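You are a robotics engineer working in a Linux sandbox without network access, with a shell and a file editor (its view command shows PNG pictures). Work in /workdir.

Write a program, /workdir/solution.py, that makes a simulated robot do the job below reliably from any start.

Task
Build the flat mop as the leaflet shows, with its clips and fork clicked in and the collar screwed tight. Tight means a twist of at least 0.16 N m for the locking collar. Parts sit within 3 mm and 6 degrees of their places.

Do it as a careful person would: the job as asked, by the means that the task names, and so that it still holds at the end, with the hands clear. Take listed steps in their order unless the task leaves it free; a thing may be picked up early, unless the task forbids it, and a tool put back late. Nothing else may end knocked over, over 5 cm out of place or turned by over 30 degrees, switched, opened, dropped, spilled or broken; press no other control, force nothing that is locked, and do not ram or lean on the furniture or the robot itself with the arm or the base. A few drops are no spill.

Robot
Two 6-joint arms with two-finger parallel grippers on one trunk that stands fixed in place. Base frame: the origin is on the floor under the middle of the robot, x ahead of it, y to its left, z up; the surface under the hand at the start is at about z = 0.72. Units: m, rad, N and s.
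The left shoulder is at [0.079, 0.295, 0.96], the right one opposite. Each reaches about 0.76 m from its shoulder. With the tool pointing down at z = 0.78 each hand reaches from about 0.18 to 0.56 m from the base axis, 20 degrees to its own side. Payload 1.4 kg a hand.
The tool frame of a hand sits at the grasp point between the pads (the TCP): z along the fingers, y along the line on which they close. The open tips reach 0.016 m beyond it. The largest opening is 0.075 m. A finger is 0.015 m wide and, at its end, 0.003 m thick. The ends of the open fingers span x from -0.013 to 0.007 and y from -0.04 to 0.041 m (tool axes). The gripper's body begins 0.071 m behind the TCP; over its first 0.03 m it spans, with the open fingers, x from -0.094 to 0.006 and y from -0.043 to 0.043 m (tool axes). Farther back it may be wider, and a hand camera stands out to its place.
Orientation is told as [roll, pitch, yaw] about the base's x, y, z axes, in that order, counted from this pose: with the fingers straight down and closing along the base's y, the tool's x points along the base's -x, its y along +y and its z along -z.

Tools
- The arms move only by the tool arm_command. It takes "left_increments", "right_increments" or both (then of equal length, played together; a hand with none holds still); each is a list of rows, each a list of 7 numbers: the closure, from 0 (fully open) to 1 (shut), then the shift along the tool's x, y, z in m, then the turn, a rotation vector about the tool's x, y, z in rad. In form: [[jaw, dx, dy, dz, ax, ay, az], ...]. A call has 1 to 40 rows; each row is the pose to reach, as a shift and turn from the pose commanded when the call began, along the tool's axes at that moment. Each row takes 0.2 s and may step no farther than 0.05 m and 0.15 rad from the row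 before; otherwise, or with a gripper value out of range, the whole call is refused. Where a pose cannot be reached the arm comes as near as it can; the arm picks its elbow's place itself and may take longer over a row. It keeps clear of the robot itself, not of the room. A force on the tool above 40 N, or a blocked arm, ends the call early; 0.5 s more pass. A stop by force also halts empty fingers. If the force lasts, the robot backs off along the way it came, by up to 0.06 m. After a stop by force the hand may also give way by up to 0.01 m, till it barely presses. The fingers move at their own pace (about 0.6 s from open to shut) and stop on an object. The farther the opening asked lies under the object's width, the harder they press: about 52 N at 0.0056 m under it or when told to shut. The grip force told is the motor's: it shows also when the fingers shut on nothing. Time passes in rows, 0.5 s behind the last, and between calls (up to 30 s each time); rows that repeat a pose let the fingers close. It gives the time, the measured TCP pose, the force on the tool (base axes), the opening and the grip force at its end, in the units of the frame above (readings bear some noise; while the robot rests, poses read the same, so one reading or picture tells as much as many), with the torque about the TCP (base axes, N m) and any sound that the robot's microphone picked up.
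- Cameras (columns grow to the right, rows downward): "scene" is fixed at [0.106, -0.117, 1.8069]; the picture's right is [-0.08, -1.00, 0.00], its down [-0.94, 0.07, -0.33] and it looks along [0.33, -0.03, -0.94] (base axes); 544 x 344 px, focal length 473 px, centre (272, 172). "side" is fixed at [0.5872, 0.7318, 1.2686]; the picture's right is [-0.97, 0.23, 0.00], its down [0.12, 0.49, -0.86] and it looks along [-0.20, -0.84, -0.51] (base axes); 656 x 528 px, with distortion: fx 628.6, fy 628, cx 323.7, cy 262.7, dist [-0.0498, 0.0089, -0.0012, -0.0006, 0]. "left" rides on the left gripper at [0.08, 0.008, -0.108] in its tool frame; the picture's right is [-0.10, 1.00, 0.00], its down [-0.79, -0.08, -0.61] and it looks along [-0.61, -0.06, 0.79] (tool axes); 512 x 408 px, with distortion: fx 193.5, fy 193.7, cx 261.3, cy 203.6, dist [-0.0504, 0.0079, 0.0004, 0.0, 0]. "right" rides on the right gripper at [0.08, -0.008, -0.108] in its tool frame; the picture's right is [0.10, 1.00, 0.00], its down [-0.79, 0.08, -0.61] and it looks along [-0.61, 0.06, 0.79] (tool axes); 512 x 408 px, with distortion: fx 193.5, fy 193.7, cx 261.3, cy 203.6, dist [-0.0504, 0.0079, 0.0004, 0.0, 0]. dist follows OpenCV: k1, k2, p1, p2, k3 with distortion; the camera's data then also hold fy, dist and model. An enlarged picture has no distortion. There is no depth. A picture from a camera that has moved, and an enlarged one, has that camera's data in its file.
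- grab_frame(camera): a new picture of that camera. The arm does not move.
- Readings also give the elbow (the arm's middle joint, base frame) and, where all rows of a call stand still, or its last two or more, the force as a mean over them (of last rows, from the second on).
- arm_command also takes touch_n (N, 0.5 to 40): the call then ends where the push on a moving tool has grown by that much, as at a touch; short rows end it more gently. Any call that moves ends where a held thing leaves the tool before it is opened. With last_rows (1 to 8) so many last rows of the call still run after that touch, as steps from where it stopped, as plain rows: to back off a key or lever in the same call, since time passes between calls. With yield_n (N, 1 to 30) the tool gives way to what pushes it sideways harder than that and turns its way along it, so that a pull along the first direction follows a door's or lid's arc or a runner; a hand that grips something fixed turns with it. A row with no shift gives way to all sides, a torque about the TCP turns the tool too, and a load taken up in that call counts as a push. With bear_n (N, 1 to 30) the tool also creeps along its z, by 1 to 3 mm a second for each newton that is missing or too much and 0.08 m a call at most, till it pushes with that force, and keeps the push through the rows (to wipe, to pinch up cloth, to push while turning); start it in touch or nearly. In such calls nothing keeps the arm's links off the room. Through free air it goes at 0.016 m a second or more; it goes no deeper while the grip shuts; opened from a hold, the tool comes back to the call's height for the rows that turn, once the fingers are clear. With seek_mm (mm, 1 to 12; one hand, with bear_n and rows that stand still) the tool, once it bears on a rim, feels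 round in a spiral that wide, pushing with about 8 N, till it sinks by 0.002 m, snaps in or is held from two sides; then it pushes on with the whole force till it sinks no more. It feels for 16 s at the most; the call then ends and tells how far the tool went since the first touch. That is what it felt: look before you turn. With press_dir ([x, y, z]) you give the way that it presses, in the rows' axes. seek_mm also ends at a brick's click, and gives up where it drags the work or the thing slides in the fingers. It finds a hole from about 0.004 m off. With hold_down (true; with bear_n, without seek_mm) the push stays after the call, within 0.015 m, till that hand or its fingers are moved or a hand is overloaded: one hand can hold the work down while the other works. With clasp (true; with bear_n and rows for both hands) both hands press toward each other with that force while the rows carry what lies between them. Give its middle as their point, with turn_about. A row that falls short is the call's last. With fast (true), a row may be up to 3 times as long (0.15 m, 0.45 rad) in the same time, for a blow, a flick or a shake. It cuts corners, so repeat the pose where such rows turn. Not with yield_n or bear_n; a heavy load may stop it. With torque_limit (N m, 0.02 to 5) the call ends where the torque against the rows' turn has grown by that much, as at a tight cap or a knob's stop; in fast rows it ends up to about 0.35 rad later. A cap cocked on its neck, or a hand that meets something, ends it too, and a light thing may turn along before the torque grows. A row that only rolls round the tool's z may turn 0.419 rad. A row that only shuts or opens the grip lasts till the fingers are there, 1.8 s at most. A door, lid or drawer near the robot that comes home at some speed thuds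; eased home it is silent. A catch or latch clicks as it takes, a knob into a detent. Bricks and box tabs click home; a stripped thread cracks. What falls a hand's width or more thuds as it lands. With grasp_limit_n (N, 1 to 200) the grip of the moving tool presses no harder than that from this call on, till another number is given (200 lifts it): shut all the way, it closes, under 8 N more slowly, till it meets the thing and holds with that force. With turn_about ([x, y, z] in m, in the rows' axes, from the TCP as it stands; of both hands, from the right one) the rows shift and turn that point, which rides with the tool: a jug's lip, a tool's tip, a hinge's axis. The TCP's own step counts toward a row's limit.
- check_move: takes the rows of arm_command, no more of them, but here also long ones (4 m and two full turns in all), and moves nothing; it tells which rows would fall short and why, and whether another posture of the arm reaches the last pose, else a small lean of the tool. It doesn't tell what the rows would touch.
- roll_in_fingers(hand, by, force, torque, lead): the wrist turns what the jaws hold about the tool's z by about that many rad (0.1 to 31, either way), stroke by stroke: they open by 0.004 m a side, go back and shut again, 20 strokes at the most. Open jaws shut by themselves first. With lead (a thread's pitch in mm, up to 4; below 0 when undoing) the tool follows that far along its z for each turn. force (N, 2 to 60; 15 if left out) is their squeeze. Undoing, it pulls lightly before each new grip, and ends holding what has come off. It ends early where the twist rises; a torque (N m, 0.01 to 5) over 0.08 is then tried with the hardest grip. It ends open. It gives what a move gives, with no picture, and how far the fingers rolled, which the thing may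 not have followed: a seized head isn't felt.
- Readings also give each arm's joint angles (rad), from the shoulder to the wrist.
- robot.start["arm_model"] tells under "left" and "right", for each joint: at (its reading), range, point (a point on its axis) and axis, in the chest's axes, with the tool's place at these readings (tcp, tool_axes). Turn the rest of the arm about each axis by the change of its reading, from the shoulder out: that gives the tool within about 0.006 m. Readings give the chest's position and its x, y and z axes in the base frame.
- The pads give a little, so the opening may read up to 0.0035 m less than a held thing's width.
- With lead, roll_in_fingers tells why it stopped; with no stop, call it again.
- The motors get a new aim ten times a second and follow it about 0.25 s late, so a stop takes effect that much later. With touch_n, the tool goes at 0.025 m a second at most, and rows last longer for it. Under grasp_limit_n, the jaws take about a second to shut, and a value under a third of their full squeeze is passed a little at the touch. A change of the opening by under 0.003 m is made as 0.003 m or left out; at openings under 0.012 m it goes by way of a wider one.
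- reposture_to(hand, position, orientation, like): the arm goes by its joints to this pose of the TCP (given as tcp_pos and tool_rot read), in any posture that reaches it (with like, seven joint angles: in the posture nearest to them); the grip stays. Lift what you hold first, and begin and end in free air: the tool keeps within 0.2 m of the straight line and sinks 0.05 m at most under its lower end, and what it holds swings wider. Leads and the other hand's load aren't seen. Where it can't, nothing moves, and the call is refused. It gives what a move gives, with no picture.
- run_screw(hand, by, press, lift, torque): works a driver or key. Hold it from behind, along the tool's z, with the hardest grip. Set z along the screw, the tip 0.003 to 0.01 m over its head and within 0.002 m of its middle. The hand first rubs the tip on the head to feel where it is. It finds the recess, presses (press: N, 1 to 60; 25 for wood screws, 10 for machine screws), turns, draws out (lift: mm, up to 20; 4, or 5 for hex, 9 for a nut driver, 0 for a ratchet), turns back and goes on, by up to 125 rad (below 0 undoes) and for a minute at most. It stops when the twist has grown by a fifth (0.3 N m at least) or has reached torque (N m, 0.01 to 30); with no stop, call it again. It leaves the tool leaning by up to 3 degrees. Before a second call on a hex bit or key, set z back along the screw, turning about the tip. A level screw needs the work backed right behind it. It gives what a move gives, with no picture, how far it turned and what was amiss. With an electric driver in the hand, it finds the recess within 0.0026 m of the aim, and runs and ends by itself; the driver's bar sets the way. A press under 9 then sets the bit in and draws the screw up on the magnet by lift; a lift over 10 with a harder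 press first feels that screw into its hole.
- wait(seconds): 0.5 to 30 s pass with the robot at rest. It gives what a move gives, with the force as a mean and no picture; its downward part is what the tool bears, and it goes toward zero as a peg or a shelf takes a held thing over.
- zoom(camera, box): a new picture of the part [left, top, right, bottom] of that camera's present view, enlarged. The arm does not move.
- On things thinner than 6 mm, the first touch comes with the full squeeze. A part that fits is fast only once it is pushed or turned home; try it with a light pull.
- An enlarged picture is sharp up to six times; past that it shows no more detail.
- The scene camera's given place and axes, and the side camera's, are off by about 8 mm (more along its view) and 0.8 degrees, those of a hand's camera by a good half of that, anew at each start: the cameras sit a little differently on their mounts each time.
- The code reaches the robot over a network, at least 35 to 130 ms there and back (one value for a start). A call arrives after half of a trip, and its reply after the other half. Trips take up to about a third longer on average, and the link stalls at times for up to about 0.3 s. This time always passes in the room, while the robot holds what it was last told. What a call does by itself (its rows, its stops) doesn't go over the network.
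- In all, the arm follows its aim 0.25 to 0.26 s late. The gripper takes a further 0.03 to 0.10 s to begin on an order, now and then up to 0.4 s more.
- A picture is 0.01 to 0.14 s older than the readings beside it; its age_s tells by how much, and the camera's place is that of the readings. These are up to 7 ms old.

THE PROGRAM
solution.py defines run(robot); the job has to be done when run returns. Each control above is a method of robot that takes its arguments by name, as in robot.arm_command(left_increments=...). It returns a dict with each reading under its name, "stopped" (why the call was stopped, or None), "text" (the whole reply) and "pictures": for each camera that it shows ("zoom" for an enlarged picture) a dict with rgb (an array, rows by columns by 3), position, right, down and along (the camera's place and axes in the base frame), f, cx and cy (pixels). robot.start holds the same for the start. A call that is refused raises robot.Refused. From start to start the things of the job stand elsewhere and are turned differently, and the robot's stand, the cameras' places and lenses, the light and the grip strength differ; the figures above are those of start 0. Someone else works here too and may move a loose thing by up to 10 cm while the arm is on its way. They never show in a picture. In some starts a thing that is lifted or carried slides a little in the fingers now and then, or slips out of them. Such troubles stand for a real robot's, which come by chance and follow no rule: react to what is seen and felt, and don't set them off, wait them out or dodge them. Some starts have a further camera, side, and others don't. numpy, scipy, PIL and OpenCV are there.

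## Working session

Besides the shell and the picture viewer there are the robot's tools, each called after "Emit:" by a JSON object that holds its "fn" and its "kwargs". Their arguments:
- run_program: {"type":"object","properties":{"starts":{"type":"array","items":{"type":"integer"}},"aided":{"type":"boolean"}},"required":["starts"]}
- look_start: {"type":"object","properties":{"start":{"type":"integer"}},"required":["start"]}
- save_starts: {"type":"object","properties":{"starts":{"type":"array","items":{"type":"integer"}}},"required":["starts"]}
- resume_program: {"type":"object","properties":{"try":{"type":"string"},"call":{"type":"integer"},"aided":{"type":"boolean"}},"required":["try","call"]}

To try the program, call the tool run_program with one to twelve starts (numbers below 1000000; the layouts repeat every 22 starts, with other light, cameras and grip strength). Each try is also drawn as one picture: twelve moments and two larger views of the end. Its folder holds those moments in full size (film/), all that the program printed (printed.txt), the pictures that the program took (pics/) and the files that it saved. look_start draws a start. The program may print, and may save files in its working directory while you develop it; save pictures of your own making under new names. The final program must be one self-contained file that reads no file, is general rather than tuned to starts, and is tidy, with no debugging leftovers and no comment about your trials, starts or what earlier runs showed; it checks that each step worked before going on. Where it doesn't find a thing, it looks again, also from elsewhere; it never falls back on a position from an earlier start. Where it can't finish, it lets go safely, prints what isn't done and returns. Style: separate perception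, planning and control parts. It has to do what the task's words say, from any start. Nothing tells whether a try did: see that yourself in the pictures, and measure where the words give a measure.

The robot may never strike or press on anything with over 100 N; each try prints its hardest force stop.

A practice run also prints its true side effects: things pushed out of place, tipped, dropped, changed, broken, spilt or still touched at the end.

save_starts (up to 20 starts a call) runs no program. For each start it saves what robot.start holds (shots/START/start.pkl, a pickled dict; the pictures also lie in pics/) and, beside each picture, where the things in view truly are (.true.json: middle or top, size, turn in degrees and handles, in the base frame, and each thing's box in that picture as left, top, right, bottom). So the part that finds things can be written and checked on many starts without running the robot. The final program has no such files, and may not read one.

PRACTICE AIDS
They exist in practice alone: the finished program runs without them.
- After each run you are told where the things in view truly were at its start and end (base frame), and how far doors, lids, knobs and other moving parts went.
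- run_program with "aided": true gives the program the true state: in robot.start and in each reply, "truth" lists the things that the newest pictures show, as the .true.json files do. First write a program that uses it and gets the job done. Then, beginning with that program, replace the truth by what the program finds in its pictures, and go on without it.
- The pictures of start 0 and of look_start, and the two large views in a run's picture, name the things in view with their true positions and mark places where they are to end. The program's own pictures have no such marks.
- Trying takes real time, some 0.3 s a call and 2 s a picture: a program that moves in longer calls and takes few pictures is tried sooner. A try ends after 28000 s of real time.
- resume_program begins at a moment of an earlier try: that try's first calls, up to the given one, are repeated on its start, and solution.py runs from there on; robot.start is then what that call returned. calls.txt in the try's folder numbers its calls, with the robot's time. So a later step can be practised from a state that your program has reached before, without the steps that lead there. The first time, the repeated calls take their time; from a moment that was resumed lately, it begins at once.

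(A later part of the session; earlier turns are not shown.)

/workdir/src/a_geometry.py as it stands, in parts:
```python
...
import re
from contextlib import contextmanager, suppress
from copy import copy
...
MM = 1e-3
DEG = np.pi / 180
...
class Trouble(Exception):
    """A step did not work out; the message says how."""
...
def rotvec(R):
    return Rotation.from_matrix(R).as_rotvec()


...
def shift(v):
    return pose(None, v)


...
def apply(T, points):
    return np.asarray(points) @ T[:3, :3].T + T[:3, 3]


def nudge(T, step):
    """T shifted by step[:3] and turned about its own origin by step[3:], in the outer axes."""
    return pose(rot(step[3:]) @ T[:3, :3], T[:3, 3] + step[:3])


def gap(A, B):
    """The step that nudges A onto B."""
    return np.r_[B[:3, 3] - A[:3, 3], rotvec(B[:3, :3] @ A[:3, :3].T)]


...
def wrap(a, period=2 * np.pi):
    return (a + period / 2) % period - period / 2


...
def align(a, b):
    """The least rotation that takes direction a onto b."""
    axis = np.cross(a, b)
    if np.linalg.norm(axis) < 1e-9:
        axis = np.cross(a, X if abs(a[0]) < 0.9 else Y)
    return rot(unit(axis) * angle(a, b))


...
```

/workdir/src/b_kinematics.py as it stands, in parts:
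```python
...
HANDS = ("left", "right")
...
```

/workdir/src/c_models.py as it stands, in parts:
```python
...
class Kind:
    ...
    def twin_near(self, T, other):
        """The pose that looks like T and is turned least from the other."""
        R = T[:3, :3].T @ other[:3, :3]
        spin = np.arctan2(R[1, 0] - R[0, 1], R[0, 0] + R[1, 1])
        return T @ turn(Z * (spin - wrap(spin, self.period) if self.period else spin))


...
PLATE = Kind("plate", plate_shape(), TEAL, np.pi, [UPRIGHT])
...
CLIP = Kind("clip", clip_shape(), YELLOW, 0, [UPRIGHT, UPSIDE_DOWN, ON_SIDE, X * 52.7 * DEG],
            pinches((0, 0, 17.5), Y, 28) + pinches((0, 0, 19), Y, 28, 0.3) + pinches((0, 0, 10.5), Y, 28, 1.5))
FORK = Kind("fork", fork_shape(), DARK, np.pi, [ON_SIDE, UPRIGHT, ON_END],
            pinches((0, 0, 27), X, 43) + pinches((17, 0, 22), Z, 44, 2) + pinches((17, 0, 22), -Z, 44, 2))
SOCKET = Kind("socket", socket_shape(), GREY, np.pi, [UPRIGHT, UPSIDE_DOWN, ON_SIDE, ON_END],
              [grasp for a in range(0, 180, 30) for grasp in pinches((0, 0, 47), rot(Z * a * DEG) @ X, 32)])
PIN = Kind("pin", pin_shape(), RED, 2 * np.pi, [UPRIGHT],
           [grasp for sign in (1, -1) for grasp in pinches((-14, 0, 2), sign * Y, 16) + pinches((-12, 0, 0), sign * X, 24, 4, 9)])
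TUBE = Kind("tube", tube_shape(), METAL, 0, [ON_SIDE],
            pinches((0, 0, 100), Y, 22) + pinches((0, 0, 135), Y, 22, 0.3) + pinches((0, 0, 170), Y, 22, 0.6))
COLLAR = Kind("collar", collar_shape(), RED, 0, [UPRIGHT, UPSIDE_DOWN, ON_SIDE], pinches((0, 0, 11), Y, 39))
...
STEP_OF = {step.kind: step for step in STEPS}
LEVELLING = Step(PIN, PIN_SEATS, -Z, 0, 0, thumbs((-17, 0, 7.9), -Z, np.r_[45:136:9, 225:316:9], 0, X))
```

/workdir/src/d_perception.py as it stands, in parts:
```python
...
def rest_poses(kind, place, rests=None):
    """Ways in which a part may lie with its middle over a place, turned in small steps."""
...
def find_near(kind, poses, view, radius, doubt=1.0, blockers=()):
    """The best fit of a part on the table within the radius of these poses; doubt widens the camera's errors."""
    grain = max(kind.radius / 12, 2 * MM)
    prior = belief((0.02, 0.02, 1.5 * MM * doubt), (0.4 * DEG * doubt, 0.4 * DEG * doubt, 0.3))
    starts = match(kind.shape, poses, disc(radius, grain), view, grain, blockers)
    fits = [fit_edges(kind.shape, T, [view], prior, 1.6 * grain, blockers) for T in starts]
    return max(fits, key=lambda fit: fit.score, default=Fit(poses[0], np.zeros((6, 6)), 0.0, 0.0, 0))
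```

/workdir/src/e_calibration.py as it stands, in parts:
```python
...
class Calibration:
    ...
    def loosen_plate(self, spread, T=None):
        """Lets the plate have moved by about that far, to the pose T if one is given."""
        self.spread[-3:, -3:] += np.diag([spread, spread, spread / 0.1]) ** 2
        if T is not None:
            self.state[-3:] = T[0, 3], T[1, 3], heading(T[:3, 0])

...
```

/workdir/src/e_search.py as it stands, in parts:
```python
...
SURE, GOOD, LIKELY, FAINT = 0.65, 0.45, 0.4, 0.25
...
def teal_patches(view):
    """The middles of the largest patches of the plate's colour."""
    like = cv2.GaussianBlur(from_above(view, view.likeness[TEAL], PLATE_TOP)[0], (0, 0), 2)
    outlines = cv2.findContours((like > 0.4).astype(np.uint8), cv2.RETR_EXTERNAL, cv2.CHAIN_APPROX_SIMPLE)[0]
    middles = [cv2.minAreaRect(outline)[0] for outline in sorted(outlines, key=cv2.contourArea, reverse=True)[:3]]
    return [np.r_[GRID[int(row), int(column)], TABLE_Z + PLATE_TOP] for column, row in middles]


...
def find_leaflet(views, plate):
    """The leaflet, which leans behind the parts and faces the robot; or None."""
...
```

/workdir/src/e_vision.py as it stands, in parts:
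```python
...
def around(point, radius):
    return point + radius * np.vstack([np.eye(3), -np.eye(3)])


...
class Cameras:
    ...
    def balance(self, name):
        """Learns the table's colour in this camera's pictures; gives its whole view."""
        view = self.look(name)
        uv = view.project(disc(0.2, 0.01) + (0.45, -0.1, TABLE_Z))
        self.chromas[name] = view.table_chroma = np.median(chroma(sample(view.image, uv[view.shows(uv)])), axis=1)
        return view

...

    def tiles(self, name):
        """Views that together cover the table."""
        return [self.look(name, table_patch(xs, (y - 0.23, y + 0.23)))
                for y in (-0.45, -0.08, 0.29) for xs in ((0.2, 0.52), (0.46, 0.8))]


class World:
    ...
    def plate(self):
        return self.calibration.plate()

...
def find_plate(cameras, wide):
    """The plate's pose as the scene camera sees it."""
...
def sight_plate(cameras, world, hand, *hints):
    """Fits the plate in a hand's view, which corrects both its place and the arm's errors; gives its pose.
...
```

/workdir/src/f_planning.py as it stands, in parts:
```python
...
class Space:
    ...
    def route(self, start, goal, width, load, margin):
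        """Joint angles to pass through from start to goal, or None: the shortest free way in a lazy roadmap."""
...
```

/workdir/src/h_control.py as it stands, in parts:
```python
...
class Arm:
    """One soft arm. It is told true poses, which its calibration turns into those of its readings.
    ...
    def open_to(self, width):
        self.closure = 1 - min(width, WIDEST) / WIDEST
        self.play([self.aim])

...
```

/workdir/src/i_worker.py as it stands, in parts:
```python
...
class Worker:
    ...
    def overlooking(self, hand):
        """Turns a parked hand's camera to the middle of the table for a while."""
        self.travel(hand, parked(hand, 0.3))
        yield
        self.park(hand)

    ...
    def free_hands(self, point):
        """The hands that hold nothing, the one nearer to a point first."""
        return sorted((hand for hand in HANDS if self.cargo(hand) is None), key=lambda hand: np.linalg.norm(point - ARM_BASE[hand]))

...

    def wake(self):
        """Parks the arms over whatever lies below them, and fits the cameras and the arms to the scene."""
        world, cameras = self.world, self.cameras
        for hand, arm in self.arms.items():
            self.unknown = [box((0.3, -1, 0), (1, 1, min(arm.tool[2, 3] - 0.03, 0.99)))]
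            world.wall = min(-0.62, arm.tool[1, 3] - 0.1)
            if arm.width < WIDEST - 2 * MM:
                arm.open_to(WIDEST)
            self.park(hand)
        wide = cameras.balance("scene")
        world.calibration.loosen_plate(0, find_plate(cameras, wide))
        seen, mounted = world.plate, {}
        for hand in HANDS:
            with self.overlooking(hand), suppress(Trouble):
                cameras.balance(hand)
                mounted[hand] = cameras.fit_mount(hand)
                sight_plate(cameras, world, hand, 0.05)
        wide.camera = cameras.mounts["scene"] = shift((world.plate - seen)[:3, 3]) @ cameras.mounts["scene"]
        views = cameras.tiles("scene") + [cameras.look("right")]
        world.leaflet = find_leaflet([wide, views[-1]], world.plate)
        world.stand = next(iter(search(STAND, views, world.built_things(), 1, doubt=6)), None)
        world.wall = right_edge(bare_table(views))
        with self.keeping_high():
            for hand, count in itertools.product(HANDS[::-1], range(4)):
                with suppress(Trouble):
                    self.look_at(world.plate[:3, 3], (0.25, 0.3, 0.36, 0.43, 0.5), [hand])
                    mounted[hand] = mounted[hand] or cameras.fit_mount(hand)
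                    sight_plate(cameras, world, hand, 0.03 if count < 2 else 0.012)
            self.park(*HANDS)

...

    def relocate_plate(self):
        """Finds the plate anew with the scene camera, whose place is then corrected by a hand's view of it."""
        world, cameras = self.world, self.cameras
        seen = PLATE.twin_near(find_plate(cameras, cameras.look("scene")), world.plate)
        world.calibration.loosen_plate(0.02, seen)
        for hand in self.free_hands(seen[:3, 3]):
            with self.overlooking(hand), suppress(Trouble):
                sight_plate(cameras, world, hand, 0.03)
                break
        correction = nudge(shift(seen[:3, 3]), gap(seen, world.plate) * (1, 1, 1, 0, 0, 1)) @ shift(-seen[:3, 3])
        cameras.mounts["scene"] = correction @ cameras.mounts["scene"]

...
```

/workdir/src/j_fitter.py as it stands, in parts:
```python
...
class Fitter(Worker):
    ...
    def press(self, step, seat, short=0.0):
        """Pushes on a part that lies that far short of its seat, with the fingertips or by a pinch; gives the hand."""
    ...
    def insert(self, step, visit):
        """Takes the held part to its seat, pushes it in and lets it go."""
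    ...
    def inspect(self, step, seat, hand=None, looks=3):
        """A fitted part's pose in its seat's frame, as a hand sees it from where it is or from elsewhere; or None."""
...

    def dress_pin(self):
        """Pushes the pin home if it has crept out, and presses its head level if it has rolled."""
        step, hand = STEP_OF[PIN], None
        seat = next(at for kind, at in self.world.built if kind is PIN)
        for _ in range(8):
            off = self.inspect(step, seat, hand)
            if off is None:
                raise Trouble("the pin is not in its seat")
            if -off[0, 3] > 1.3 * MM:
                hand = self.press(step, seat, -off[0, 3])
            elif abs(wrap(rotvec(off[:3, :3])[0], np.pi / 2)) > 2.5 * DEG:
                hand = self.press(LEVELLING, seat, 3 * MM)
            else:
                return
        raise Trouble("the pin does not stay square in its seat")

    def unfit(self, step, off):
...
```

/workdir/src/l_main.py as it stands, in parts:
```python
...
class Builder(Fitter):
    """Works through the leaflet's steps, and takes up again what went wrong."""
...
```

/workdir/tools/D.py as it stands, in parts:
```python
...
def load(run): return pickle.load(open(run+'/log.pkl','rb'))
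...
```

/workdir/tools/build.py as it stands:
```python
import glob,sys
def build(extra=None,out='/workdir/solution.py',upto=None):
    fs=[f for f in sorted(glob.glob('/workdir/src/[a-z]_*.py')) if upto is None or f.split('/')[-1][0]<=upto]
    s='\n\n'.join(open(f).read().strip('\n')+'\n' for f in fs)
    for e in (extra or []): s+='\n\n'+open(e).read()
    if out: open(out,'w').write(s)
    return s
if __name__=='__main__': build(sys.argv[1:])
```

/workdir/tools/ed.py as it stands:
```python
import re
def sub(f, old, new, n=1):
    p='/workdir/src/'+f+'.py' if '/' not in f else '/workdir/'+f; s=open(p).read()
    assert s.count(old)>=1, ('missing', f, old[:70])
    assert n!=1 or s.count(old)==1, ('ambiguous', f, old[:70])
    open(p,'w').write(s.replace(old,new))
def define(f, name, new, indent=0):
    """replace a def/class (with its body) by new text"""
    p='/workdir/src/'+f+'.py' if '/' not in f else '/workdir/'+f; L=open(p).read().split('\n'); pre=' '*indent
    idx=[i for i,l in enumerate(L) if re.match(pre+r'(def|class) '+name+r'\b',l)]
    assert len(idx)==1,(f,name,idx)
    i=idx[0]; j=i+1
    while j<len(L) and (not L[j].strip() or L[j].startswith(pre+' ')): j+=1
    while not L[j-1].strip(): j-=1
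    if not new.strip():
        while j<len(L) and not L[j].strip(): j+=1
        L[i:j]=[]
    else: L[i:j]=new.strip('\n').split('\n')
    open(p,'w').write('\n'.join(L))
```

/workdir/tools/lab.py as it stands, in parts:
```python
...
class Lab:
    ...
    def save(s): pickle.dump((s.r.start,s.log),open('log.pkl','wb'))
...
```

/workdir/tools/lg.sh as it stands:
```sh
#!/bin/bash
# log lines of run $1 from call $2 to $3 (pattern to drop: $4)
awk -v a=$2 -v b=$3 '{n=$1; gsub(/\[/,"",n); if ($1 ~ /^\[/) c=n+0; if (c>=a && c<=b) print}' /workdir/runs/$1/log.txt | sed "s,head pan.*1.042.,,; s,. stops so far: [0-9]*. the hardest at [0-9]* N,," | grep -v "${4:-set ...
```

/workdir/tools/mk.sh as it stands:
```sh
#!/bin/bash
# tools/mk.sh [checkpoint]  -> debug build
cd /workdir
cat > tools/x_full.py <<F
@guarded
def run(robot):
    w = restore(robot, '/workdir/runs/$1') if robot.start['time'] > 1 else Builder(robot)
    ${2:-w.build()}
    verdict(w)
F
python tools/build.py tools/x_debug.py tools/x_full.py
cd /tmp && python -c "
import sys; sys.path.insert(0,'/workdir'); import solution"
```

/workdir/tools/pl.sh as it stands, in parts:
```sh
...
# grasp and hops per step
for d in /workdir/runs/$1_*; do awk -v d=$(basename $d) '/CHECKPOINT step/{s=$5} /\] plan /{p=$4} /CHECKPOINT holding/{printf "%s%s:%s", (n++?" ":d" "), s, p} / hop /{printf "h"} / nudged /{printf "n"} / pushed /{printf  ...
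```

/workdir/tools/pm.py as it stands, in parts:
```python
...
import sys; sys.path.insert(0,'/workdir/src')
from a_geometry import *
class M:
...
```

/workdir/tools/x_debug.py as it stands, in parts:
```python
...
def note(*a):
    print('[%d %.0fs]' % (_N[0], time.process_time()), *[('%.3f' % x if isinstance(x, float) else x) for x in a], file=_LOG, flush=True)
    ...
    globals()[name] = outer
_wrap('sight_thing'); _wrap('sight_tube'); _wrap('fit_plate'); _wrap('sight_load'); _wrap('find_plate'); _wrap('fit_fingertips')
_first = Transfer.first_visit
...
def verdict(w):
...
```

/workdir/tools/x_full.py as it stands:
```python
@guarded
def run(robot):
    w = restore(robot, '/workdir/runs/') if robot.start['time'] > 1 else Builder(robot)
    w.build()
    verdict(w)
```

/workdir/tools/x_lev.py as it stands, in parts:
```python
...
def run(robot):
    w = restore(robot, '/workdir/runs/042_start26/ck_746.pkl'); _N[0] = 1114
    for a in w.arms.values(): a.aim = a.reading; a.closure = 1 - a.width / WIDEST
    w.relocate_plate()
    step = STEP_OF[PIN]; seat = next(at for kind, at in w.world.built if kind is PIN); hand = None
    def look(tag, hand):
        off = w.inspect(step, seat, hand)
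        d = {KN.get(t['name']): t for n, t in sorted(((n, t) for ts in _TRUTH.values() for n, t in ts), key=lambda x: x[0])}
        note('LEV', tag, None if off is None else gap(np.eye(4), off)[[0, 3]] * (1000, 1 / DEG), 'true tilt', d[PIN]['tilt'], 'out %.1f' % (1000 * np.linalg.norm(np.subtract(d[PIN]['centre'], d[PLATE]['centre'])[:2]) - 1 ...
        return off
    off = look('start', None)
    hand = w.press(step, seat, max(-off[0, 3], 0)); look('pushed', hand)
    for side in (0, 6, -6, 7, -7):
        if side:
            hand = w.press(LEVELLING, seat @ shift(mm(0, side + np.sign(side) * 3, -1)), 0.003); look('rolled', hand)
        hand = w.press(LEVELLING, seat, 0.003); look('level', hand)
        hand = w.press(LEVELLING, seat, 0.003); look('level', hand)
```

```bash
cd /workdir; python - <<'E'
import sys; sys.path.insert(0,'tools')
from ed import *
define('e_vision','find_plate','''def find_plate(cameras, world, name):
    """The pose of the plate, with what is built on it, wherever a camera sees it."""
    assembly, fits = copy(PLATE), []
    assembly.shape = world.assembly()
    for place in [world.plate[:3, 3]] * bool(world.built) + teal_patches(cameras.balance(name)):
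        poses = [PLATE.twin_near(T, world.plate) for T in rest_poses(PLATE, place)]
        fits.append(find_near(assembly, poses, cameras.look(name, around(place, 0.19)), 0.06, 10))
        if fits[-1].score > SURE:
            break
    best = max(fits, key=lambda fit: fit.score, default=None)
    if best is None or best.score < LIKELY:
        raise Trouble("the plate is not in sight")
    return best.pose''')
sub('e_vision','''    def tiles(self, name):''','''    def align(self, name, seen, true):
        """Corrects the scene camera's place by a thing on the table whose true pose has become known."""
        if name not in HANDS:
            correction = nudge(shift(seen[:3, 3]), gap(seen, true) * (1, 1, 1, 0, 0, 1)) @ shift(-seen[:3, 3])
            self.mounts[name] = correction @ self.mounts[name]

    def tiles(self, name):''')
sub('i_worker','''        wide = cameras.balance("scene")
        world.calibration.loosen_plate(0, find_plate(cameras, wide))
        seen, mounted = world.plate, {}
''','''        (finder, seen), mounted = self.spot_plate(), {}
''')
sub('i_worker','''        wide.camera = cameras.mounts["scene"] = shift((world.plate - seen)[:3, 3]) @ cameras.mounts["scene"]
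''','''        cameras.align(finder, seen, world.plate)
''')
sub('i_worker','find_leaflet([wide, views[-1]], world.plate)','find_leaflet([cameras.look("scene"), views[-1]], world.plate)')
sub('i_worker','''    def wake(self):''','''    def spot_plate(self):
        """Finds the plate with the scene camera, or else with a hand's; gives that camera's name and the pose seen."""
        for name in ("scene", *self.free_hands(self.world.plate[:3, 3])):
            with self.overlooking(name) if name in HANDS else nullcontext(), suppress(Trouble):
                seen = find_plate(self.cameras, self.world, name)
                self.world.calibration.loosen_plate(0.02, seen)
                return name, seen
        raise Trouble("the plate is not in sight")

    def wake(self):''')
define('i_worker','relocate_plate','''    def relocate_plate(self):
        """Finds the plate anew, wherever it may have got to."""
        finder, seen = self.spot_plate()
        for hand in self.free_hands(seen[:3, 3]):
            with self.overlooking(hand), suppress(Trouble):
                sight_plate(self.cameras, self.world, hand, 0.03)
                break
        self.cameras.align(finder, seen, self.world.plate)''',4)
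sub('a_geometry','contextmanager, suppress','contextmanager, nullcontext, suppress')
define('j_fitter','dress_pin','''    def dress_pin(self):
        """Pushes the pin home if it has crept out, and presses on its head till that turns no further."""
        step, hand, before = STEP_OF[PIN], None, np.inf
        seat = next(at for kind, at in self.world.built if kind is PIN)
        for _ in range(8):
            off = self.inspect(step, seat, hand)
            if off is None:
                raise Trouble("the pin is not in its seat")
            short, roll = -off[0, 3], wrap(rotvec(off[:3, :3])[0], np.pi / 2)
            if short > 1.3 * MM:
                hand, before = self.press(step, seat, short), np.inf
            elif abs(roll) > 8 * DEG or abs(roll - before) > 1.8 * DEG:
                hand, before = self.press(LEVELLING, seat, 3 * MM), roll
            else:
                return
        raise Trouble("the pin does not stay square in its seat")''',4)
E
tools/mk.sh; grep -n "CHECKPOINT review" runs/046_start15/log.txt; sed -n 921,926p runs/046_start15/calls.txt; tools/lg.sh 046_start15 92 104 'settle\|lead\|cmd .*| $\|CHECKPOINT\|PRINT\|fused' 180; tools/lg.sh 046_start19 88 100 'settle\|lead\|cmd .*| $\|CHECKPOINT\|PRINT\|fused' 180
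```

```text
1043:[923 128s] CHECKPOINT review
921 1536.5 s arm_command
922 1536.6 s zoom
923 1536.9 s zoom
924 1538.2 s arm_command
925 1538.3 s zoom
926 1538.6 s zoom
[94] thing 0.87 0.92 n73 clip err [2.2 -3. 1.4] true [0.571, -0.287, 0.73] yaw 52.0 tilt 0 yaw 2.1
[98] pick miss [-0.24 0.02 0.63]
[99] pick miss [0.22 -0.75 0.91]
[100] pick miss [-1.04 -0.38 -1.26]
[104] TROUBLE the fingers missed the clip
[90] thing 0.85 0.95 n67 clip err [0.5 -0.9 0.5] true [0.588, -0.158, 0.73] yaw 56.0 tilt 0 yaw 2.0
[94] pick miss [1.69 -1.22 2.33]
[95] pick miss [-1.64 0.66 -1.61]
[96] pick miss [-1.1 -0.28 -0.91]
[100] TROUBLE the fingers missed the clip
```

```bash
cd /workdir; tools/mk.sh 046_start15/ck_923.pkl 'w.tight=True; w.recover(); w.build(); w.world.calibration.loosen_plate(0.02, shift(mm(60,50,0)) @ w.world.plate @ turn(Z*0.4)); note("HAND"); [w.travel("right", parked("right", 0.3)), note("FOUND", find_plate(w.cameras, w.world, "right")[:3,3]), w.park("right"), w.travel("left", parked("left", 0.3)), note("FOUND", find_plate(w.cameras, w.world, "left")[:3,3]), w.park("left")]'
```

```text
(no output)
```

Emit:
{"fn": "resume_program", "kwargs": {"try": "046_start15", "call": 921, "aided": true}}

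```text
start 15: the program ran to its end; ended at 1637 s after 82 calls; force stops 0; side effects: none; picture: runs/048_start15/film.png
truly, at the start (base frame, m): mop plate middle [0.336, -0.196, 0.729], turned 100.0 degrees; handle socket middle [0.271, -0.532, 0.759], turned 78.0 degrees; pivot pin middle [0.371, -0.461, 0.728], turned 5.0 degrees; handle tube middle [0.477, -0.374, 0.834], turned -86.0 degrees; cloth clip middle [0.535, -0.153, 0.73], turned -170.0 degrees; cloth clip middle [0.571, -0.287, 0.73], turned 52.0 degrees; cloth clip middle [0.496, -0.262, 0.73], turned -126.0 degrees; cloth clip middle [0.582, 0.065, 0.73], turned 173.0 degrees; swivel fork middle [0.459, -0.04, 0.736], turned -127.0 degrees; locking collar middle [0.401, -0.594, 0.733], turned -150.0 degrees; handle stand middle [0.477, -0.374, 0.745], turned -86.0 degrees; brown card box lid flap middle [0.533, 0.175, 0.721], turned to 0.0 degrees (shut 90.0, open 0.0); brown card box right lid wing middle [0.432, 0.271, 0.721], turned to 0.0 degrees (shut 90.0, open 0.0)
truly, at the end (base frame, m): mop plate middle [0.336, -0.196, 0.729], turned 99.0 degrees; handle socket middle [0.336, -0.196, 0.783], turned 96.0 degrees; pivot pin middle [0.338, -0.207, 0.762], turned -81.0 degrees; handle tube middle [0.336, -0.196, 0.888], turned 149.0 degrees; cloth clip middle [0.298, -0.106, 0.739], turned -68.0 degrees; cloth clip middle [0.329, -0.294, 0.739], turned -93.0 degrees; cloth clip middle [0.374, -0.286, 0.739], turned -38.0 degrees; cloth clip middle [0.344, -0.099, 0.739], turned 151.0 degrees; swivel fork middle [0.336, -0.196, 0.751], turned 99.0 degrees; locking collar middle [0.336, -0.196, 0.817], turned 140.0 degrees; brown card box right back ear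 middle [0.422, 0.378, 0.721], turned to 0.0 degrees (shut 90.0, open 0.0); handle stand middle [0.478, -0.374, 0.745], turned -86.0 degrees; brown card box right lid wing middle [0.432, 0.271, 0.721], turned to 0.0 degrees (shut 90.0, open 0.0); brown card box right side middle [0.422, 0.487, 0.721], turned to 0.0 degrees (shut 90.0, open 0.0); brown card box back wall middle [0.533, 0.378, 0.721], turned to -0.0 degrees (shut 90.0, open 0.0); brown card box lid middle [0.533, 0.274, 0.721], turned to 0.0 degrees (shut 90.0, open 0.0)
truly, parts that move: brown card box lid flap turns from 90 (shut) to 0 (open) degrees: 0 at the start, 0 to 0 on the way, 0 at the end; brown card box right lid wing turns from 90 (shut) to 0 (open) degrees: 0 at the start, 0 to 0 on the way, 0 at the end; brown card box right back ear turns from 90 (shut) to 0 (open) degrees: 0 at the start, 0 to 0 on the way, 0 at the end; brown card box right side turns from 90 (shut) to 0 (open) degrees: 0 at the start, 0 to 0 on the way, 0 at the end; brown card box back wall turns from 90 (shut) to 0 (open) degrees: -0 at the start, -0 to -0 on the way, -0 at the end; brown card box lid turns from 90 (shut) to 0 (open) degrees: 0 at the start, 0 to 0 on the way, 0 at the end; brown card box left lid wing turns from 90 (shut) to 0 (open) degrees: 0 at the start, 0 to 0 on the way, 0 at the end; brown card box left back ear turns from 90 (shut) to 0 (open) degrees: 0 at the start, 0 to 0 on the way, 0 at the end
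```

```bash
cd /workdir; grep "SEATED\|TROUBLE\|FOUND\|Error\|Trouble\|n[0-9]* $\|VERD" runs/048_start15/log.txt | sed 's/  */ /g' | cut -c1-170
```

```text
[929 3s] plate 0.61 0.76 n140 
[942 5s] SEATED collar [ 0.67 0.36 0.12 -0.64 0.78 -0.87] 0.892 err [-0.1 -1.6 1. ] true [0.336, -0.196, 0.817] yaw 140.0 tilt 0
[946 5s] SEATED pin [-1.64 0.09 -0.3 7.6 -0.95 -0.72] 0.777 err [ 1. -0.5 -0.1] true [0.338, -0.208, 0.762] yaw -81.0 tilt 8
[969 8s] SEATED pin [-0.2 0.61 -0.26 3.28 -0.82 -0.92] 0.933 err [ 1.1 -1.8 -0.1] true [0.338, -0.207, 0.762] yaw -81.0 tilt 8
[981 9s] SEATED pin [-0.49 0.37 -0.57 -5.4 -0.63 -0.78] 0.886 err [ 1.5 -1.4 -0.1] true [0.338, -0.207, 0.762] yaw -81.0 tilt 4
[993 10s] SEATED pin [-0.46 0.45 -0.58 -3.88 -0.72 -0.78] 0.897 err [ 1.3 -1.5 0.1] true [0.338, -0.207, 0.762] yaw -81.0 tilt 3
[998 10s] plate 0.87 0.97 n188 
[998 10s] FOUND [ 0.34 -0.2 0.74]
[1003 11s] plate 0.74 0.89 n168 
[1003 11s] FOUND [ 0.34 -0.2 0.74]
[1004 11s] VERDICT so [ 0 0 54] y-3 t0 | pi [-11 0 33] y0 t3 | tu [ 0 0 159] y0 t0 | cl [95 23 10] y0 t0 | cl [-96 22 10] y0 t0 | cl [-95 -23 10] y0 t0 | cl [ 95 -23 10] 
```

```bash
cd /workdir
cat > tools/x_drop.py <<'E'
_travel = Arm.travel
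_DROPS = []; _RNG = [None]
def _dropping(self, route):
    w = _W[0]
    if w and w.load and w.load.hand == self.hand and w.load.kind in _DROPS:
        _DROPS.remove(w.load.kind); share = _RNG[0].uniform(0.1, 0.9) * (len(route) - 1); k = int(share)
        _travel(self, np.vstack([route[:k + 1], route[k] + (route[k + 1] - route[k]) * (share - k)]))
        note('DROP', w.load.kind.name, apply(self.tool @ w.load.pose, w.load.kind.middle))
        self.open_to(self.width + 0.012); self.open_to(0)
        raise Trouble('dropped on purpose')
    return _travel(self, route)
Arm.travel = _dropping
@guarded
def run(robot):
    w = _W[0] = Builder(robot)
    _RNG[0] = np.random.default_rng(int(abs(sum(robot.start['left_tcp_pos'])) * 1e6))
    kinds = [CLIP, FORK, SOCKET, PIN, TUBE, COLLAR]
    _DROPS[:] = [kinds[i] for i in _RNG[0].permutation(6)[:4]]
    note('DROPS', [k.name for k in _DROPS])
    w.build()
    verdict(w)
E
python tools/build.py tools/x_debug.py tools/x_drop.py; cd /tmp && python -c "
import sys; sys.path.insert(0,'/workdir'); import solution"
```

```text
(no output)
```

Emit:
{"fn": "run_program", "kwargs": {"starts": [29,30,31,32,33,34], "aided": true}}

```text
start 29: the program ran to its end; ended at 1099 s after 671 calls; force stops 0; side effects: none; picture: runs/049_start29/film.png
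truly, at the start (base frame, m): mop plate middle [0.409, -0.045, 0.729], turned 0.0 degrees; handle socket middle [0.421, -0.249, 0.759], turned -46.0 degrees; pivot pin middle [0.436, -0.326, 0.728], turned 151.0 degrees; handle tube middle [0.575, -0.222, 0.834], turned -80.0 degrees; cloth clip middle [0.392, 0.312, 0.73], turned 156.0 degrees; cloth clip middle [0.629, 0.0, 0.73], turned 110.0 degrees; cloth clip middle [0.495, 0.203, 0.73], turned -143.0 degrees; cloth clip middle [0.546, 0.108, 0.73], turned 71.0 degrees; swivel fork middle [0.356, 0.185, 0.736], turned 109.0 degrees; locking collar middle [0.477, -0.187, 0.733], turned 83.0 degrees; handle stand middle [0.575, -0.222, 0.745], turned -80.0 degrees; brown card box lid flap middle [0.583, 0.425, 0.721], turned to 0.0 degrees (shut 90.0, open 0.0); brown card box right lid wing middle [0.482, 0.521, 0.721], turned to 0.0 degrees (shut 90.0, open 0.0)
truly, at the end (base frame, m): mop plate middle [0.406, -0.045, 0.729], turned 0.0 degrees; handle socket middle [0.406, -0.045, 0.783], turned 180.0 degrees; pivot pin middle [0.417, -0.045, 0.762], turned 0.0 degrees; handle tube middle [0.332, -0.144, 0.743], turned 168.0 degrees; cloth clip middle [0.311, -0.022, 0.739], turned -166.0 degrees; cloth clip middle [0.311, -0.068, 0.739], turned 146.0 degrees; cloth clip middle [0.501, -0.021, 0.739], turned -167.0 degrees; cloth clip middle [0.501, -0.067, 0.739], turned 53.0 degrees; swivel fork middle [0.406, -0.045, 0.751], turned 0.0 degrees; locking collar middle [0.477, -0.187, 0.733], turned 83.0 degrees; brown card box right lid wing middle [0.482, 0.521, 0.721], turned to 0.0 degrees (shut 90.0, open 0.0)
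truly, parts that move: brown card box lid flap turns from 90 (shut) to 0 (open) degrees: 0 at the start, 0 to 0 on the way, 0 at the end; brown card box right lid wing turns from 90 (shut) to 0 (open) degrees: 0 at the start, 0 to 0 on the way, 0 at the end; brown card box lid turns from 90 (shut) to 0 (open) degrees: 0 at the start, 0 to 0 on the way, 0 at the end; brown card box right back ear turns from 90 (shut) to 0 (open) degrees: 0 at the start, 0 to 0 on the way, 0 at the end; brown card box left lid wing turns from 90 (shut) to 0 (open) degrees: 0 at the start, 0 to 0 on the way, 0 at the end; brown card box back wall turns from 90 (shut) to 0 (open) degrees: -0 at the start, -0 to -0 on the way, -0 at the end

start 30: the program ran to its end; ended at 1093 s after 650 calls; force stops 0; side effects: none; picture: runs/049_start30/film.png
truly, at the start (base frame, m): mop plate middle [0.458, -0.11, 0.729], turned -90.0 degrees; handle socket middle [0.581, 0.0, 0.759], turned -130.0 degrees; pivot pin middle [0.658, -0.214, 0.728], turned -69.0 degrees; handle tube middle [0.444, -0.36, 0.834], turned -91.0 degrees; cloth clip middle [0.45, 0.165, 0.73], turned -40.0 degrees; cloth clip middle [0.363, 0.098, 0.73], turned 134.0 degrees; cloth clip middle [0.436, 0.078, 0.73], turned 141.0 degrees; cloth clip middle [0.36, -0.254, 0.73], turned 141.0 degrees; swivel fork middle [0.651, 0.039, 0.736], turned -74.0 degrees; locking collar middle [0.574, -0.237, 0.733], turned 83.0 degrees; handle stand middle [0.444, -0.36, 0.745], turned -91.0 degrees; brown card box lid flap middle [0.533, 0.275, 0.721], turned to 0.0 degrees (shut 90.0, open 0.0); brown card box right lid wing middle [0.432, 0.371, 0.721], turned to 0.0 degrees (shut 90.0, open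 0.0); brown card box lid middle [0.533, 0.374, 0.721], turned to 0.0 degrees (shut 90.0, open 0.0); brown card box right back ear middle [0.422, 0.478, 0.721], turned to 0.0 degrees (shut 90.0, open 0.0); brown card box left lid wing middle [0.634, 0.371, 0.721], turned to 0.0 degrees (shut 90.0, open 0.0)
truly, at the end (base frame, m): mop plate middle [0.458, -0.111, 0.729], turned -90.0 degrees; handle socket middle [0.458, -0.11, 0.783], turned -90.0 degrees; pivot pin middle [0.458, -0.122, 0.762], turned -89.0 degrees; handle tube middle [0.493, -0.269, 0.731], turned -61.0 degrees; cloth clip middle [0.48, -0.016, 0.739], turned -60.0 degrees; cloth clip middle [0.481, -0.206, 0.739], turned 95.0 degrees; cloth clip middle [0.434, -0.016, 0.739], turned 72.0 degrees; cloth clip middle [0.435, -0.206, 0.739], turned -139.0 degrees; swivel fork middle [0.458, -0.111, 0.751], turned -89.0 degrees; locking collar middle [0.586, -0.253, 0.733], turned 77.0 degrees; handle stand middle [0.443, -0.361, 0.745], turned -91.0 degrees; brown card box right lid wing middle [0.432, 0.371, 0.721], turned to 0.0 degrees (shut 90.0, open 0.0); brown card box right back ear middle [0.422, 0.478, 0.721], turned to 0.0 degrees (shut 90.0, open 0.0); brown card box right side middle [0.422, 0.587, 0.721], turned to 0.0 degrees (shut 90.0, open 0.0); brown card box lid middle [0.533, 0.374, 0.721], turned to 0.0 degrees (shut 90.0, open 0.0); brown card box lid flap middle [0.533, 0.275, 0.721], turned to 0.0 degrees (shut 90.0, open 0.0)
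truly, parts that move: brown card box lid flap turns from 90 (shut) to 0 (open) degrees: 0 at the start, 0 to 0 on the way, 0 at the end; brown card box right lid wing turns from 90 (shut) to 0 (open) degrees: 0 at the start, 0 to 0 on the way, 0 at the end; brown card box lid turns from 90 (shut) to 0 (open) degrees: 0 at the start, 0 to 0 on the way, 0 at the end; brown card box right back ear turns from 90 (shut) to 0 (open) degrees: 0 at the start, 0 to 0 on the way, 0 at the end; brown card box left lid wing turns from 90 (shut) to 0 (open) degrees: 0 at the start, 0 to 0 on the way, 0 at the end; brown card box right side turns from 90 (shut) to 0 (open) degrees: 0 at the start, 0 to 0 on the way, 0 at the end; brown card box back wall turns from 90 (shut) to 0 (open) degrees: -0 at the start, -0 to -0 on the way, -0 at the end; brown card box left back ear turns from 90 (shut) to 0 (open) degrees: 0 at the start, 0 to 0 on the way, 0 at the end

start 31: the program ran to its end; ended at 1651 s after 997 calls; force stops 0; side effects: none; picture: runs/049_start31/film.png
truly, at the start (base frame, m): mop plate middle [0.349, -0.416, 0.729], turned -74.0 degrees; handle socket middle [0.532, -0.322, 0.759], turned -126.0 degrees; pivot pin middle [0.479, -0.39, 0.728], turned -84.0 degrees; handle tube middle [0.538, -0.509, 0.834], turned -92.0 degrees; cloth clip middle [0.366, -0.18, 0.73], turned 18.0 degrees; cloth clip middle [0.54, -0.169, 0.73], turned 156.0 degrees; cloth clip middle [0.621, -0.262, 0.73], turned 28.0 degrees; cloth clip middle [0.349, -0.102, 0.73], turned 5.0 degrees; swivel fork middle [0.559, 0.054, 0.736], turned -9.0 degrees; locking collar middle [0.589, -0.41, 0.733], turned 11.0 degrees; handle stand middle [0.538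, -0.509, 0.745], turned -92.0 degrees; brown card box lid flap middle [0.533, 0.175, 0.721], turned to 0.0 degrees (shut 90.0, open 0.0); brown card box right lid wing middle [0.432, 0.271, 0.721], turned to 0.0 degrees (shut 90.0, open 0.0)
truly, at the end (base frame, m): mop plate middle [0.331, -0.419, 0.729], turned -78.0 degrees; handle socket middle [0.33, -0.418, 0.783], turned -81.0 degrees; pivot pin middle [0.333, -0.429, 0.762], turned -79.0 degrees; handle tube middle [0.331, -0.419, 0.888], turned 130.0 degrees; cloth clip middle [0.328, -0.516, 0.739], turned -50.0 degrees; cloth clip middle [0.333, -0.321, 0.739], turned 155.0 degrees; cloth clip middle [0.288, -0.331, 0.739], turned -57.0 degrees; cloth clip middle [0.373, -0.507, 0.739], turned 75.0 degrees; swivel fork middle [0.33, -0.418, 0.751], turned -79.0 degrees; locking collar middle [0.33, -0.418, 0.817], turned 92.0 degrees; brown card box right back ear middle [0.422, 0.378, 0.721], turned to 0.0 degrees (shut 90.0, open 0.0); brown card box right lid wing middle [0.432, 0.271, 0.721], turned to 0.0 degrees (shut 90.0, open 0.0); brown card box right side middle [0.422, 0.487, 0.721], turned to 0.0 degrees (shut 90.0, open 0.0); brown card box back wall middle [0.533, 0.378, 0.721], turned to -0.0 degrees (shut 90.0, open 0.0); brown card box right front ear middle [0.422, 0.597, 0.721], turned to -0.0 degrees (shut 90.0, open 0.0); brown card box lid middle [0.533, 0.274, 0.721], turned to 0.0 degrees (shut 90.0, open 0.0)
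truly, parts that move: brown card box lid flap turns from 90 (shut) to 0 (open) degrees: 0 at the start, 0 to 0 on the way, 0 at the end; brown card box right lid wing turns from 90 (shut) to 0 (open) degrees: 0 at the start, 0 to 0 on the way, 0 at the end; brown card box right back ear turns from 90 (shut) to 0 (open) degrees: 0 at the start, 0 to 0 on the way, 0 at the end; brown card box right side turns from 90 (shut) to 0 (open) degrees: 0 at the start, 0 to 0 on the way, 0 at the end; brown card box back wall turns from 90 (shut) to 0 (open) degrees: -0 at the start, -0 to -0 on the way, -0 at the end; brown card box right front ear turns from 90 (shut) to 0 (open) degrees: -0 at the start, -0 to -0 on the way, -0 at the end; brown card box lid turns from 90 (shut) to 0 (open) degrees: 0 at the start, 0 to 0 on the way, 0 at the end; brown card box left lid wing turns from 90 (shut) to 0 (open) degrees: 0 at the start, 0 to 0 on the way, 0 at the end

start 32: the program ran to its end; ended at 817 s after 495 calls; force stops 0; side effects: none; picture: runs/049_start32/film.png
truly, at the start (base frame, m): mop plate middle [0.434, -0.162, 0.729], turned 30.0 degrees; handle socket middle [0.457, -0.32, 0.759], turned 105.0 degrees; pivot pin middle [0.716, -0.194, 0.728], turned 158.0 degrees; handle tube middle [0.549, -0.399, 0.834], turned -110.0 degrees; cloth clip middle [0.499, 0.085, 0.73], turned -88.0 degrees; cloth clip middle [0.441, 0.045, 0.73], turned -83.0 degrees; cloth clip middle [0.621, -0.092, 0.73], turned 168.0 degrees; cloth clip middle [0.72, 0.083, 0.73], turned 35.0 degrees; swivel fork middle [0.356, 0.121, 0.736], turned 83.0 degrees; locking collar middle [0.31, -0.406, 0.733], turned 99.0 degrees; brown card box right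 back ear middle [0.422, 0.478, 0.721], turned to 0.0 degrees (shut 90.0, open 0.0); brown card box right side middle [0.422, 0.587, 0.721], turned to 0.0 degrees (shut 90.0, open 0.0); brown card box right lid wing middle [0.432, 0.371, 0.721], turned to 0.0 degrees (shut 90.0, open 0.0); brown card box back wall middle [0.533, 0.478, 0.721], turned to -0.0 degrees (shut 90.0, open 0.0); brown card box middle [0.533, 0.586, 0.721], turned 180.0 degrees; brown card box lid middle [0.533, 0.374, 0.721], turned to 0.0 degrees (shut 90.0, open 0.0)
truly, at the end (base frame, m): mop plate middle [0.434, -0.162, 0.729], turned 30.0 degrees; handle socket middle [0.487, -0.29, 0.736], turned 29.0 degrees; pivot pin middle [0.716, -0.194, 0.728], turned 158.0 degrees; handle tube middle [0.549, -0.399, 0.834], turned -110.0 degrees; cloth clip middle [0.363, -0.229, 0.739], turned 20.0 degrees; cloth clip middle [0.505, -0.095, 0.739], turned -92.0 degrees; cloth clip middle [0.34, -0.19, 0.739], turned -149.0 degrees; cloth clip middle [0.528, -0.135, 0.739], turned -157.0 degrees; swivel fork middle [0.434, -0.162, 0.751], turned 29.0 degrees; locking collar middle [0.31, -0.406, 0.733], turned 99.0 degrees; brown card box right lid wing middle [0.432, 0.371, 0.721], turned to 0.0 degrees (shut 90.0, open 0.0); brown card box right back ear middle [0.422, 0.478, 0.721], turned to 0.0 degrees (shut 90.0, open 0.0); handle stand middle [0.549, -0.399, 0.745], turned -110.0 degrees; brown card box right side middle [0.422, 0.587, 0.721], turned to 0.0 degrees (shut 90.0, open 0.0); brown card box lid middle [0.533, 0.374, 0.721], turned to 0.0 degrees (shut 90.0, open 0.0); brown card box lid flap middle [0.533, 0.275, 0.721], turned to 0.0 degrees (shut 90.0, open 0.0)
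truly, parts that move: brown card box right back ear turns from 90 (shut) to 0 (open) degrees: 0 at the start, 0 to 0 on the way, 0 at the end; brown card box right side turns from 90 (shut) to 0 (open) degrees: 0 at the start, 0 to 0 on the way, 0 at the end; brown card box right lid wing turns from 90 (shut) to 0 (open) degrees: 0 at the start, 0 to 0 on the way, 0 at the end; brown card box back wall turns from 90 (shut) to 0 (open) degrees: -0 at the start, -0 to -0 on the way, -0 at the end; brown card box lid turns from 90 (shut) to 0 (open) degrees: 0 at the start, 0 to 0 on the way, 0 at the end; brown card box lid flap turns from 90 (shut) to 0 (open) degrees: 0 at the start, 0 to 0 on the way, 0 at the end; brown card box left lid wing turns from 90 (shut) to 0 (open) degrees: 0 at the start, 0 to 0 on the way, 0 at the end; brown card box left back ear turns from 90 (shut) to 0 (open) degrees: 0 at the start, 0 to 0 on the way, 0 at the end

start 33: the program ran to its end; ended at 1399 s after 849 calls; force stops 0; side effects: none; picture: runs/049_start33/film.png
truly, at the start (base frame, m): mop plate middle [0.487, -0.126, 0.729], turned 3.0 degrees; handle socket middle [0.414, -0.275, 0.759], turned 55.0 degrees; pivot pin middle [0.487, -0.262, 0.728], turned 123.0 degrees; handle tube middle [0.532, -0.391, 0.834], turned -70.0 degrees; cloth clip middle [0.533, -0.023, 0.73], turned -131.0 degrees; cloth clip middle [0.455, 0.165, 0.73], turned -172.0 degrees; cloth clip middle [0.455, -0.004, 0.73], turned -124.0 degrees; cloth clip middle [0.71, 0.095, 0.73], turned 50.0 degrees; swivel fork middle [0.63, 0.086, 0.736], turned 49.0 degrees; locking collar middle [0.295, -0.412, 0.733], turned 42.0 degrees; brown card box right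 back ear middle [0.422, 0.478, 0.721], turned to 0.0 degrees (shut 90.0, open 0.0); brown card box right side middle [0.422, 0.587, 0.721], turned to 0.0 degrees (shut 90.0, open 0.0); brown card box right lid wing middle [0.432, 0.371, 0.721], turned to 0.0 degrees (shut 90.0, open 0.0); brown card box back wall middle [0.533, 0.478, 0.721], turned to -0.0 degrees (shut 90.0, open 0.0); brown card box lid middle [0.533, 0.374, 0.721], turned to 0.0 degrees (shut 90.0, open 0.0); brown card box middle [0.533, 0.586, 0.721], turned 180.0 degrees
truly, at the end (base frame, m): mop plate middle [0.489, -0.127, 0.729], turned 3.0 degrees; handle socket middle [0.489, -0.127, 0.783], turned -177.0 degrees; pivot pin middle [0.478, -0.127, 0.762], turned -176.0 degrees; handle tube middle [0.615, -0.408, 0.731], turned 3.0 degrees; cloth clip middle [0.395, -0.154, 0.739], turned -47.0 degrees; cloth clip middle [0.583, -0.099, 0.739], turned 136.0 degrees; cloth clip middle [0.393, -0.108, 0.739], turned -53.0 degrees; cloth clip middle [0.585, -0.145, 0.739], turned -134.0 degrees; swivel fork middle [0.489, -0.127, 0.751], turned -177.0 degrees; locking collar middle [0.295, -0.412, 0.733], turned 42.0 degrees; brown card box right lid wing middle [0.432, 0.371, 0.721], turned to 0.0 degrees (shut 90.0, open 0.0); brown card box right back ear middle [0.422, 0.478, 0.721], turned to 0.0 degrees (shut 90.0, open 0.0); handle stand middle [0.533, -0.391, 0.745], turned -70.0 degrees; brown card box right side middle [0.422, 0.587, 0.721], turned to 0.0 degrees (shut 90.0, open 0.0); brown card box lid middle [0.533, 0.374, 0.721], turned to 0.0 degrees (shut 90.0, open 0.0); brown card box lid flap middle [0.533, 0.275, 0.721], turned to 0.0 degrees (shut 90.0, open 0.0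)
truly, parts that move: brown card box right back ear turns from 90 (shut) to 0 (open) degrees: 0 at the start, 0 to 0 on the way, 0 at the end; brown card box right side turns from 90 (shut) to 0 (open) degrees: 0 at the start, 0 to 0 on the way, 0 at the end; brown card box right lid wing turns from 90 (shut) to 0 (open) degrees: 0 at the start, 0 to 0 on the way, 0 at the end; brown card box back wall turns from 90 (shut) to 0 (open) degrees: -0 at the start, -0 to -0 on the way, -0 at the end; brown card box lid turns from 90 (shut) to 0 (open) degrees: 0 at the start, 0 to 0 on the way, 0 at the end; brown card box lid flap turns from 90 (shut) to 0 (open) degrees: 0 at the start, 0 to 0 on the way, 0 at the end; brown card box left lid wing turns from 90 (shut) to 0 (open) degrees: 0 at the start, 0 to 0 on the way, 0 at the end; brown card box left back ear turns from 90 (shut) to 0 (open) degrees: 0 at the start, 0 to 0 on the way, 0 at the end

start 34: the program ran to its end; ended at 1192 s after 628 calls; force stops 0; side effects: none; picture: runs/049_start34/film.png
truly, at the start (base frame, m): mop plate middle [0.373, 0.054, 0.729], turned 75.0 degrees; handle socket middle [0.576, -0.122, 0.759], turned -88.0 degrees; pivot pin middle [0.543, -0.319, 0.728], turned -37.0 degrees; handle tube middle [0.602, -0.199, 0.834], turned -77.0 degrees; cloth clip middle [0.539, 0.019, 0.73], turned 41.0 degrees; cloth clip middle [0.524, 0.306, 0.73], turned 4.0 degrees; cloth clip middle [0.733, 0.169, 0.73], turned -70.0 degrees; cloth clip middle [0.471, 0.306, 0.73], turned 158.0 degrees; swivel fork middle [0.313, 0.282, 0.736], turned -175.0 degrees; locking collar middle [0.37, -0.148, 0.733], turned 111.0 degrees; brown card box right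 lid wing middle [0.482, 0.521, 0.721], turned to 0.0 degrees (shut 90.0, open 0.0); brown card box right back ear middle [0.472, 0.628, 0.721], turned to 0.0 degrees (shut 90.0, open 0.0); brown card box lid middle [0.583, 0.524, 0.721], turned to 0.0 degrees (shut 90.0, open 0.0); brown card box lid flap middle [0.583, 0.425, 0.721], turned to 0.0 degrees (shut 90.0, open 0.0); brown card box right side middle [0.472, 0.737, 0.721], turned to 0.0 degrees (shut 90.0, open 0.0); brown card box back wall middle [0.583, 0.628, 0.721], turned to -0.0 degrees (shut 90.0, open 0.0)
truly, at the end (base frame, m): mop plate middle [0.373, 0.054, 0.729], turned 75.0 degrees; handle socket middle [0.43, -0.013, 0.744], turned -95.0 degrees; pivot pin middle [0.543, -0.319, 0.728], turned -37.0 degrees; handle tube middle [0.602, -0.199, 0.834], turned -77.0 degrees; cloth clip middle [0.419, 0.14, 0.739], turned -84.0 degrees; cloth clip middle [0.375, 0.151, 0.739], turned -13.0 degrees; cloth clip middle [0.326, -0.032, 0.739], turned -95.0 degrees; cloth clip middle [0.37, -0.044, 0.739], turned 173.0 degrees; swivel fork middle [0.373, 0.054, 0.751], turned 75.0 degrees; locking collar middle [0.37, -0.148, 0.733], turned 111.0 degrees; brown card box right lid wing middle [0.482, 0.521, 0.721], turned to 0.0 degrees (shut 90.0, open 0.0)
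truly, parts that move: brown card box right lid wing turns from 90 (shut) to 0 (open) degrees: 0 at the start, 0 to 0 on the way, 0 at the end; brown card box right back ear turns from 90 (shut) to 0 (open) degrees: 0 at the start, 0 to 0 on the way, 0 at the end; brown card box lid turns from 90 (shut) to 0 (open) degrees: 0 at the start, 0 to 0 on the way, 0 at the end; brown card box lid flap turns from 90 (shut) to 0 (open) degrees: 0 at the start, 0 to 0 on the way, 0 at the end; brown card box right side turns from 90 (shut) to 0 (open) degrees: 0 at the start, 0 to 0 on the way, 0 at the end; brown card box back wall turns from 90 (shut) to 0 (open) degrees: -0 at the start, -0 to -0 on the way, -0 at the end; brown card box left lid wing turns from 90 (shut) to 0 (open) degrees: 0 at the start, 0 to 0 on the way, 0 at the end; brown card box left back ear turns from 90 (shut) to 0 (open) degrees: 0 at the start, 0 to 0 on the way, 0 at the end
```

```bash
cd /workdir; for d in runs/049_*; do echo "== $d"; grep "DROP\|TROUBLE\|Error\|CHECKPOINT step" $d/log.txt | grep -v "on purpose" | sed 's/ [0-9]*s\]/]/; s/  */ /g; s/TROUBLE //; s/CHECKPOINT step /S/' | awk '{k=$0; sub(/^\[[0-9]*\] /,"",k); if (k~/^S[0-9]/) {if (k!=s) printf " %s", k; s=k} else {if (k!=p) printf " %s", $0; else printf "+"; p=k}} END {print ""}' | cut -c1-900; done
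```

```text
== runs/049_start29
 [0] DROPS ['socket', 'tube', 'fork', 'collar'] S0 S1 S2 S3 S4 [230] DROP fork [0.41 0.15 0.79] S5 [289] DROP socket [ 0.4 -0.12 0.84] S6 [398] the pin has slid too far in the fingers S7 [497] DROP tube [ 0.41 -0.05 0.98] [519] the tube is not where it was++++++++
== runs/049_start30
 [0] DROPS ['tube', 'fork', 'clip', 'collar'] S0 [65] DROP clip [ 0.36 -0.26 0.78] [92] the fingers missed the clip S1 [156] the clip is not where it was S2 S3 S4 [304] DROP fork [0.64 0.22 0.84] S5 S6 S7 [487] DROP tube [ 0.5 -0.21 1.04] [506] the tube is not where it was++++++++
== runs/049_start31
 [0] DROPS ['fork', 'pin', 'socket', 'collar'] S0 S1 S2 S3 S4 [192] DROP fork [ 0.49 -0.09 0.82] S5 [276] DROP socket [ 0.46 -0.37 0.83] S6 [363] DROP pin [ 0.48 -0.38 0.81] S7 S8 [500] DROP collar [ 0.58 -0.41 0.77]
== runs/049_start32
 [0] DROPS ['tube', 'collar', 'socket', 'fork'] S0 S1 S2 S3 [201] no hand can take the clip S4 [284] DROP fork [0.43 0.08 0.78] S5 [349] DROP socket [ 0.43 -0.23 0.83] [369] no hand can take the socket++++++++
== runs/049_start33
 [0] DROPS ['clip', 'tube', 'collar', 'fork'] S0 [65] DROP clip [ 0.36 -0.01 0.76] S1 [123] the fingers missed the clip+ [170] the clip is not where it was [286] the clip is not in its seat [353] something holds up the right hand S2 S3 S4 [514] DROP fork [0.59 0.11 0.8 ] S5 [562] the socket is not where it was S6 S7 [692] DROP tube [ 0.56 -0.29 0.98] [711] the tube is not where it was++++++++
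== runs/049_start34
 [0] DROPS ['tube', 'pin', 'socket', 'clip'] S0 [76] DROP clip [0.46 0.17 0.79] S1 [174] the fingers missed the clip S2 S3 S4 S5 [355] the socket is not where it was [385] DROP socket [ 0.48 -0.02 0.82] [408] the socket is not where it was+++++++
```

```bash
cd /workdir; python -c "
from PIL import Image
o=Image.new('RGB',(1272,1200))
for i,n in enumerate((29,30,32,33,34)):
    im=Image.open(f'runs/049_start{n}/film.png').crop((0,600,636,1000))
    o.paste(im,((i%2)*636,(i//2)*400))
o.save('view/a.png')"
```

```text
(no output)
```

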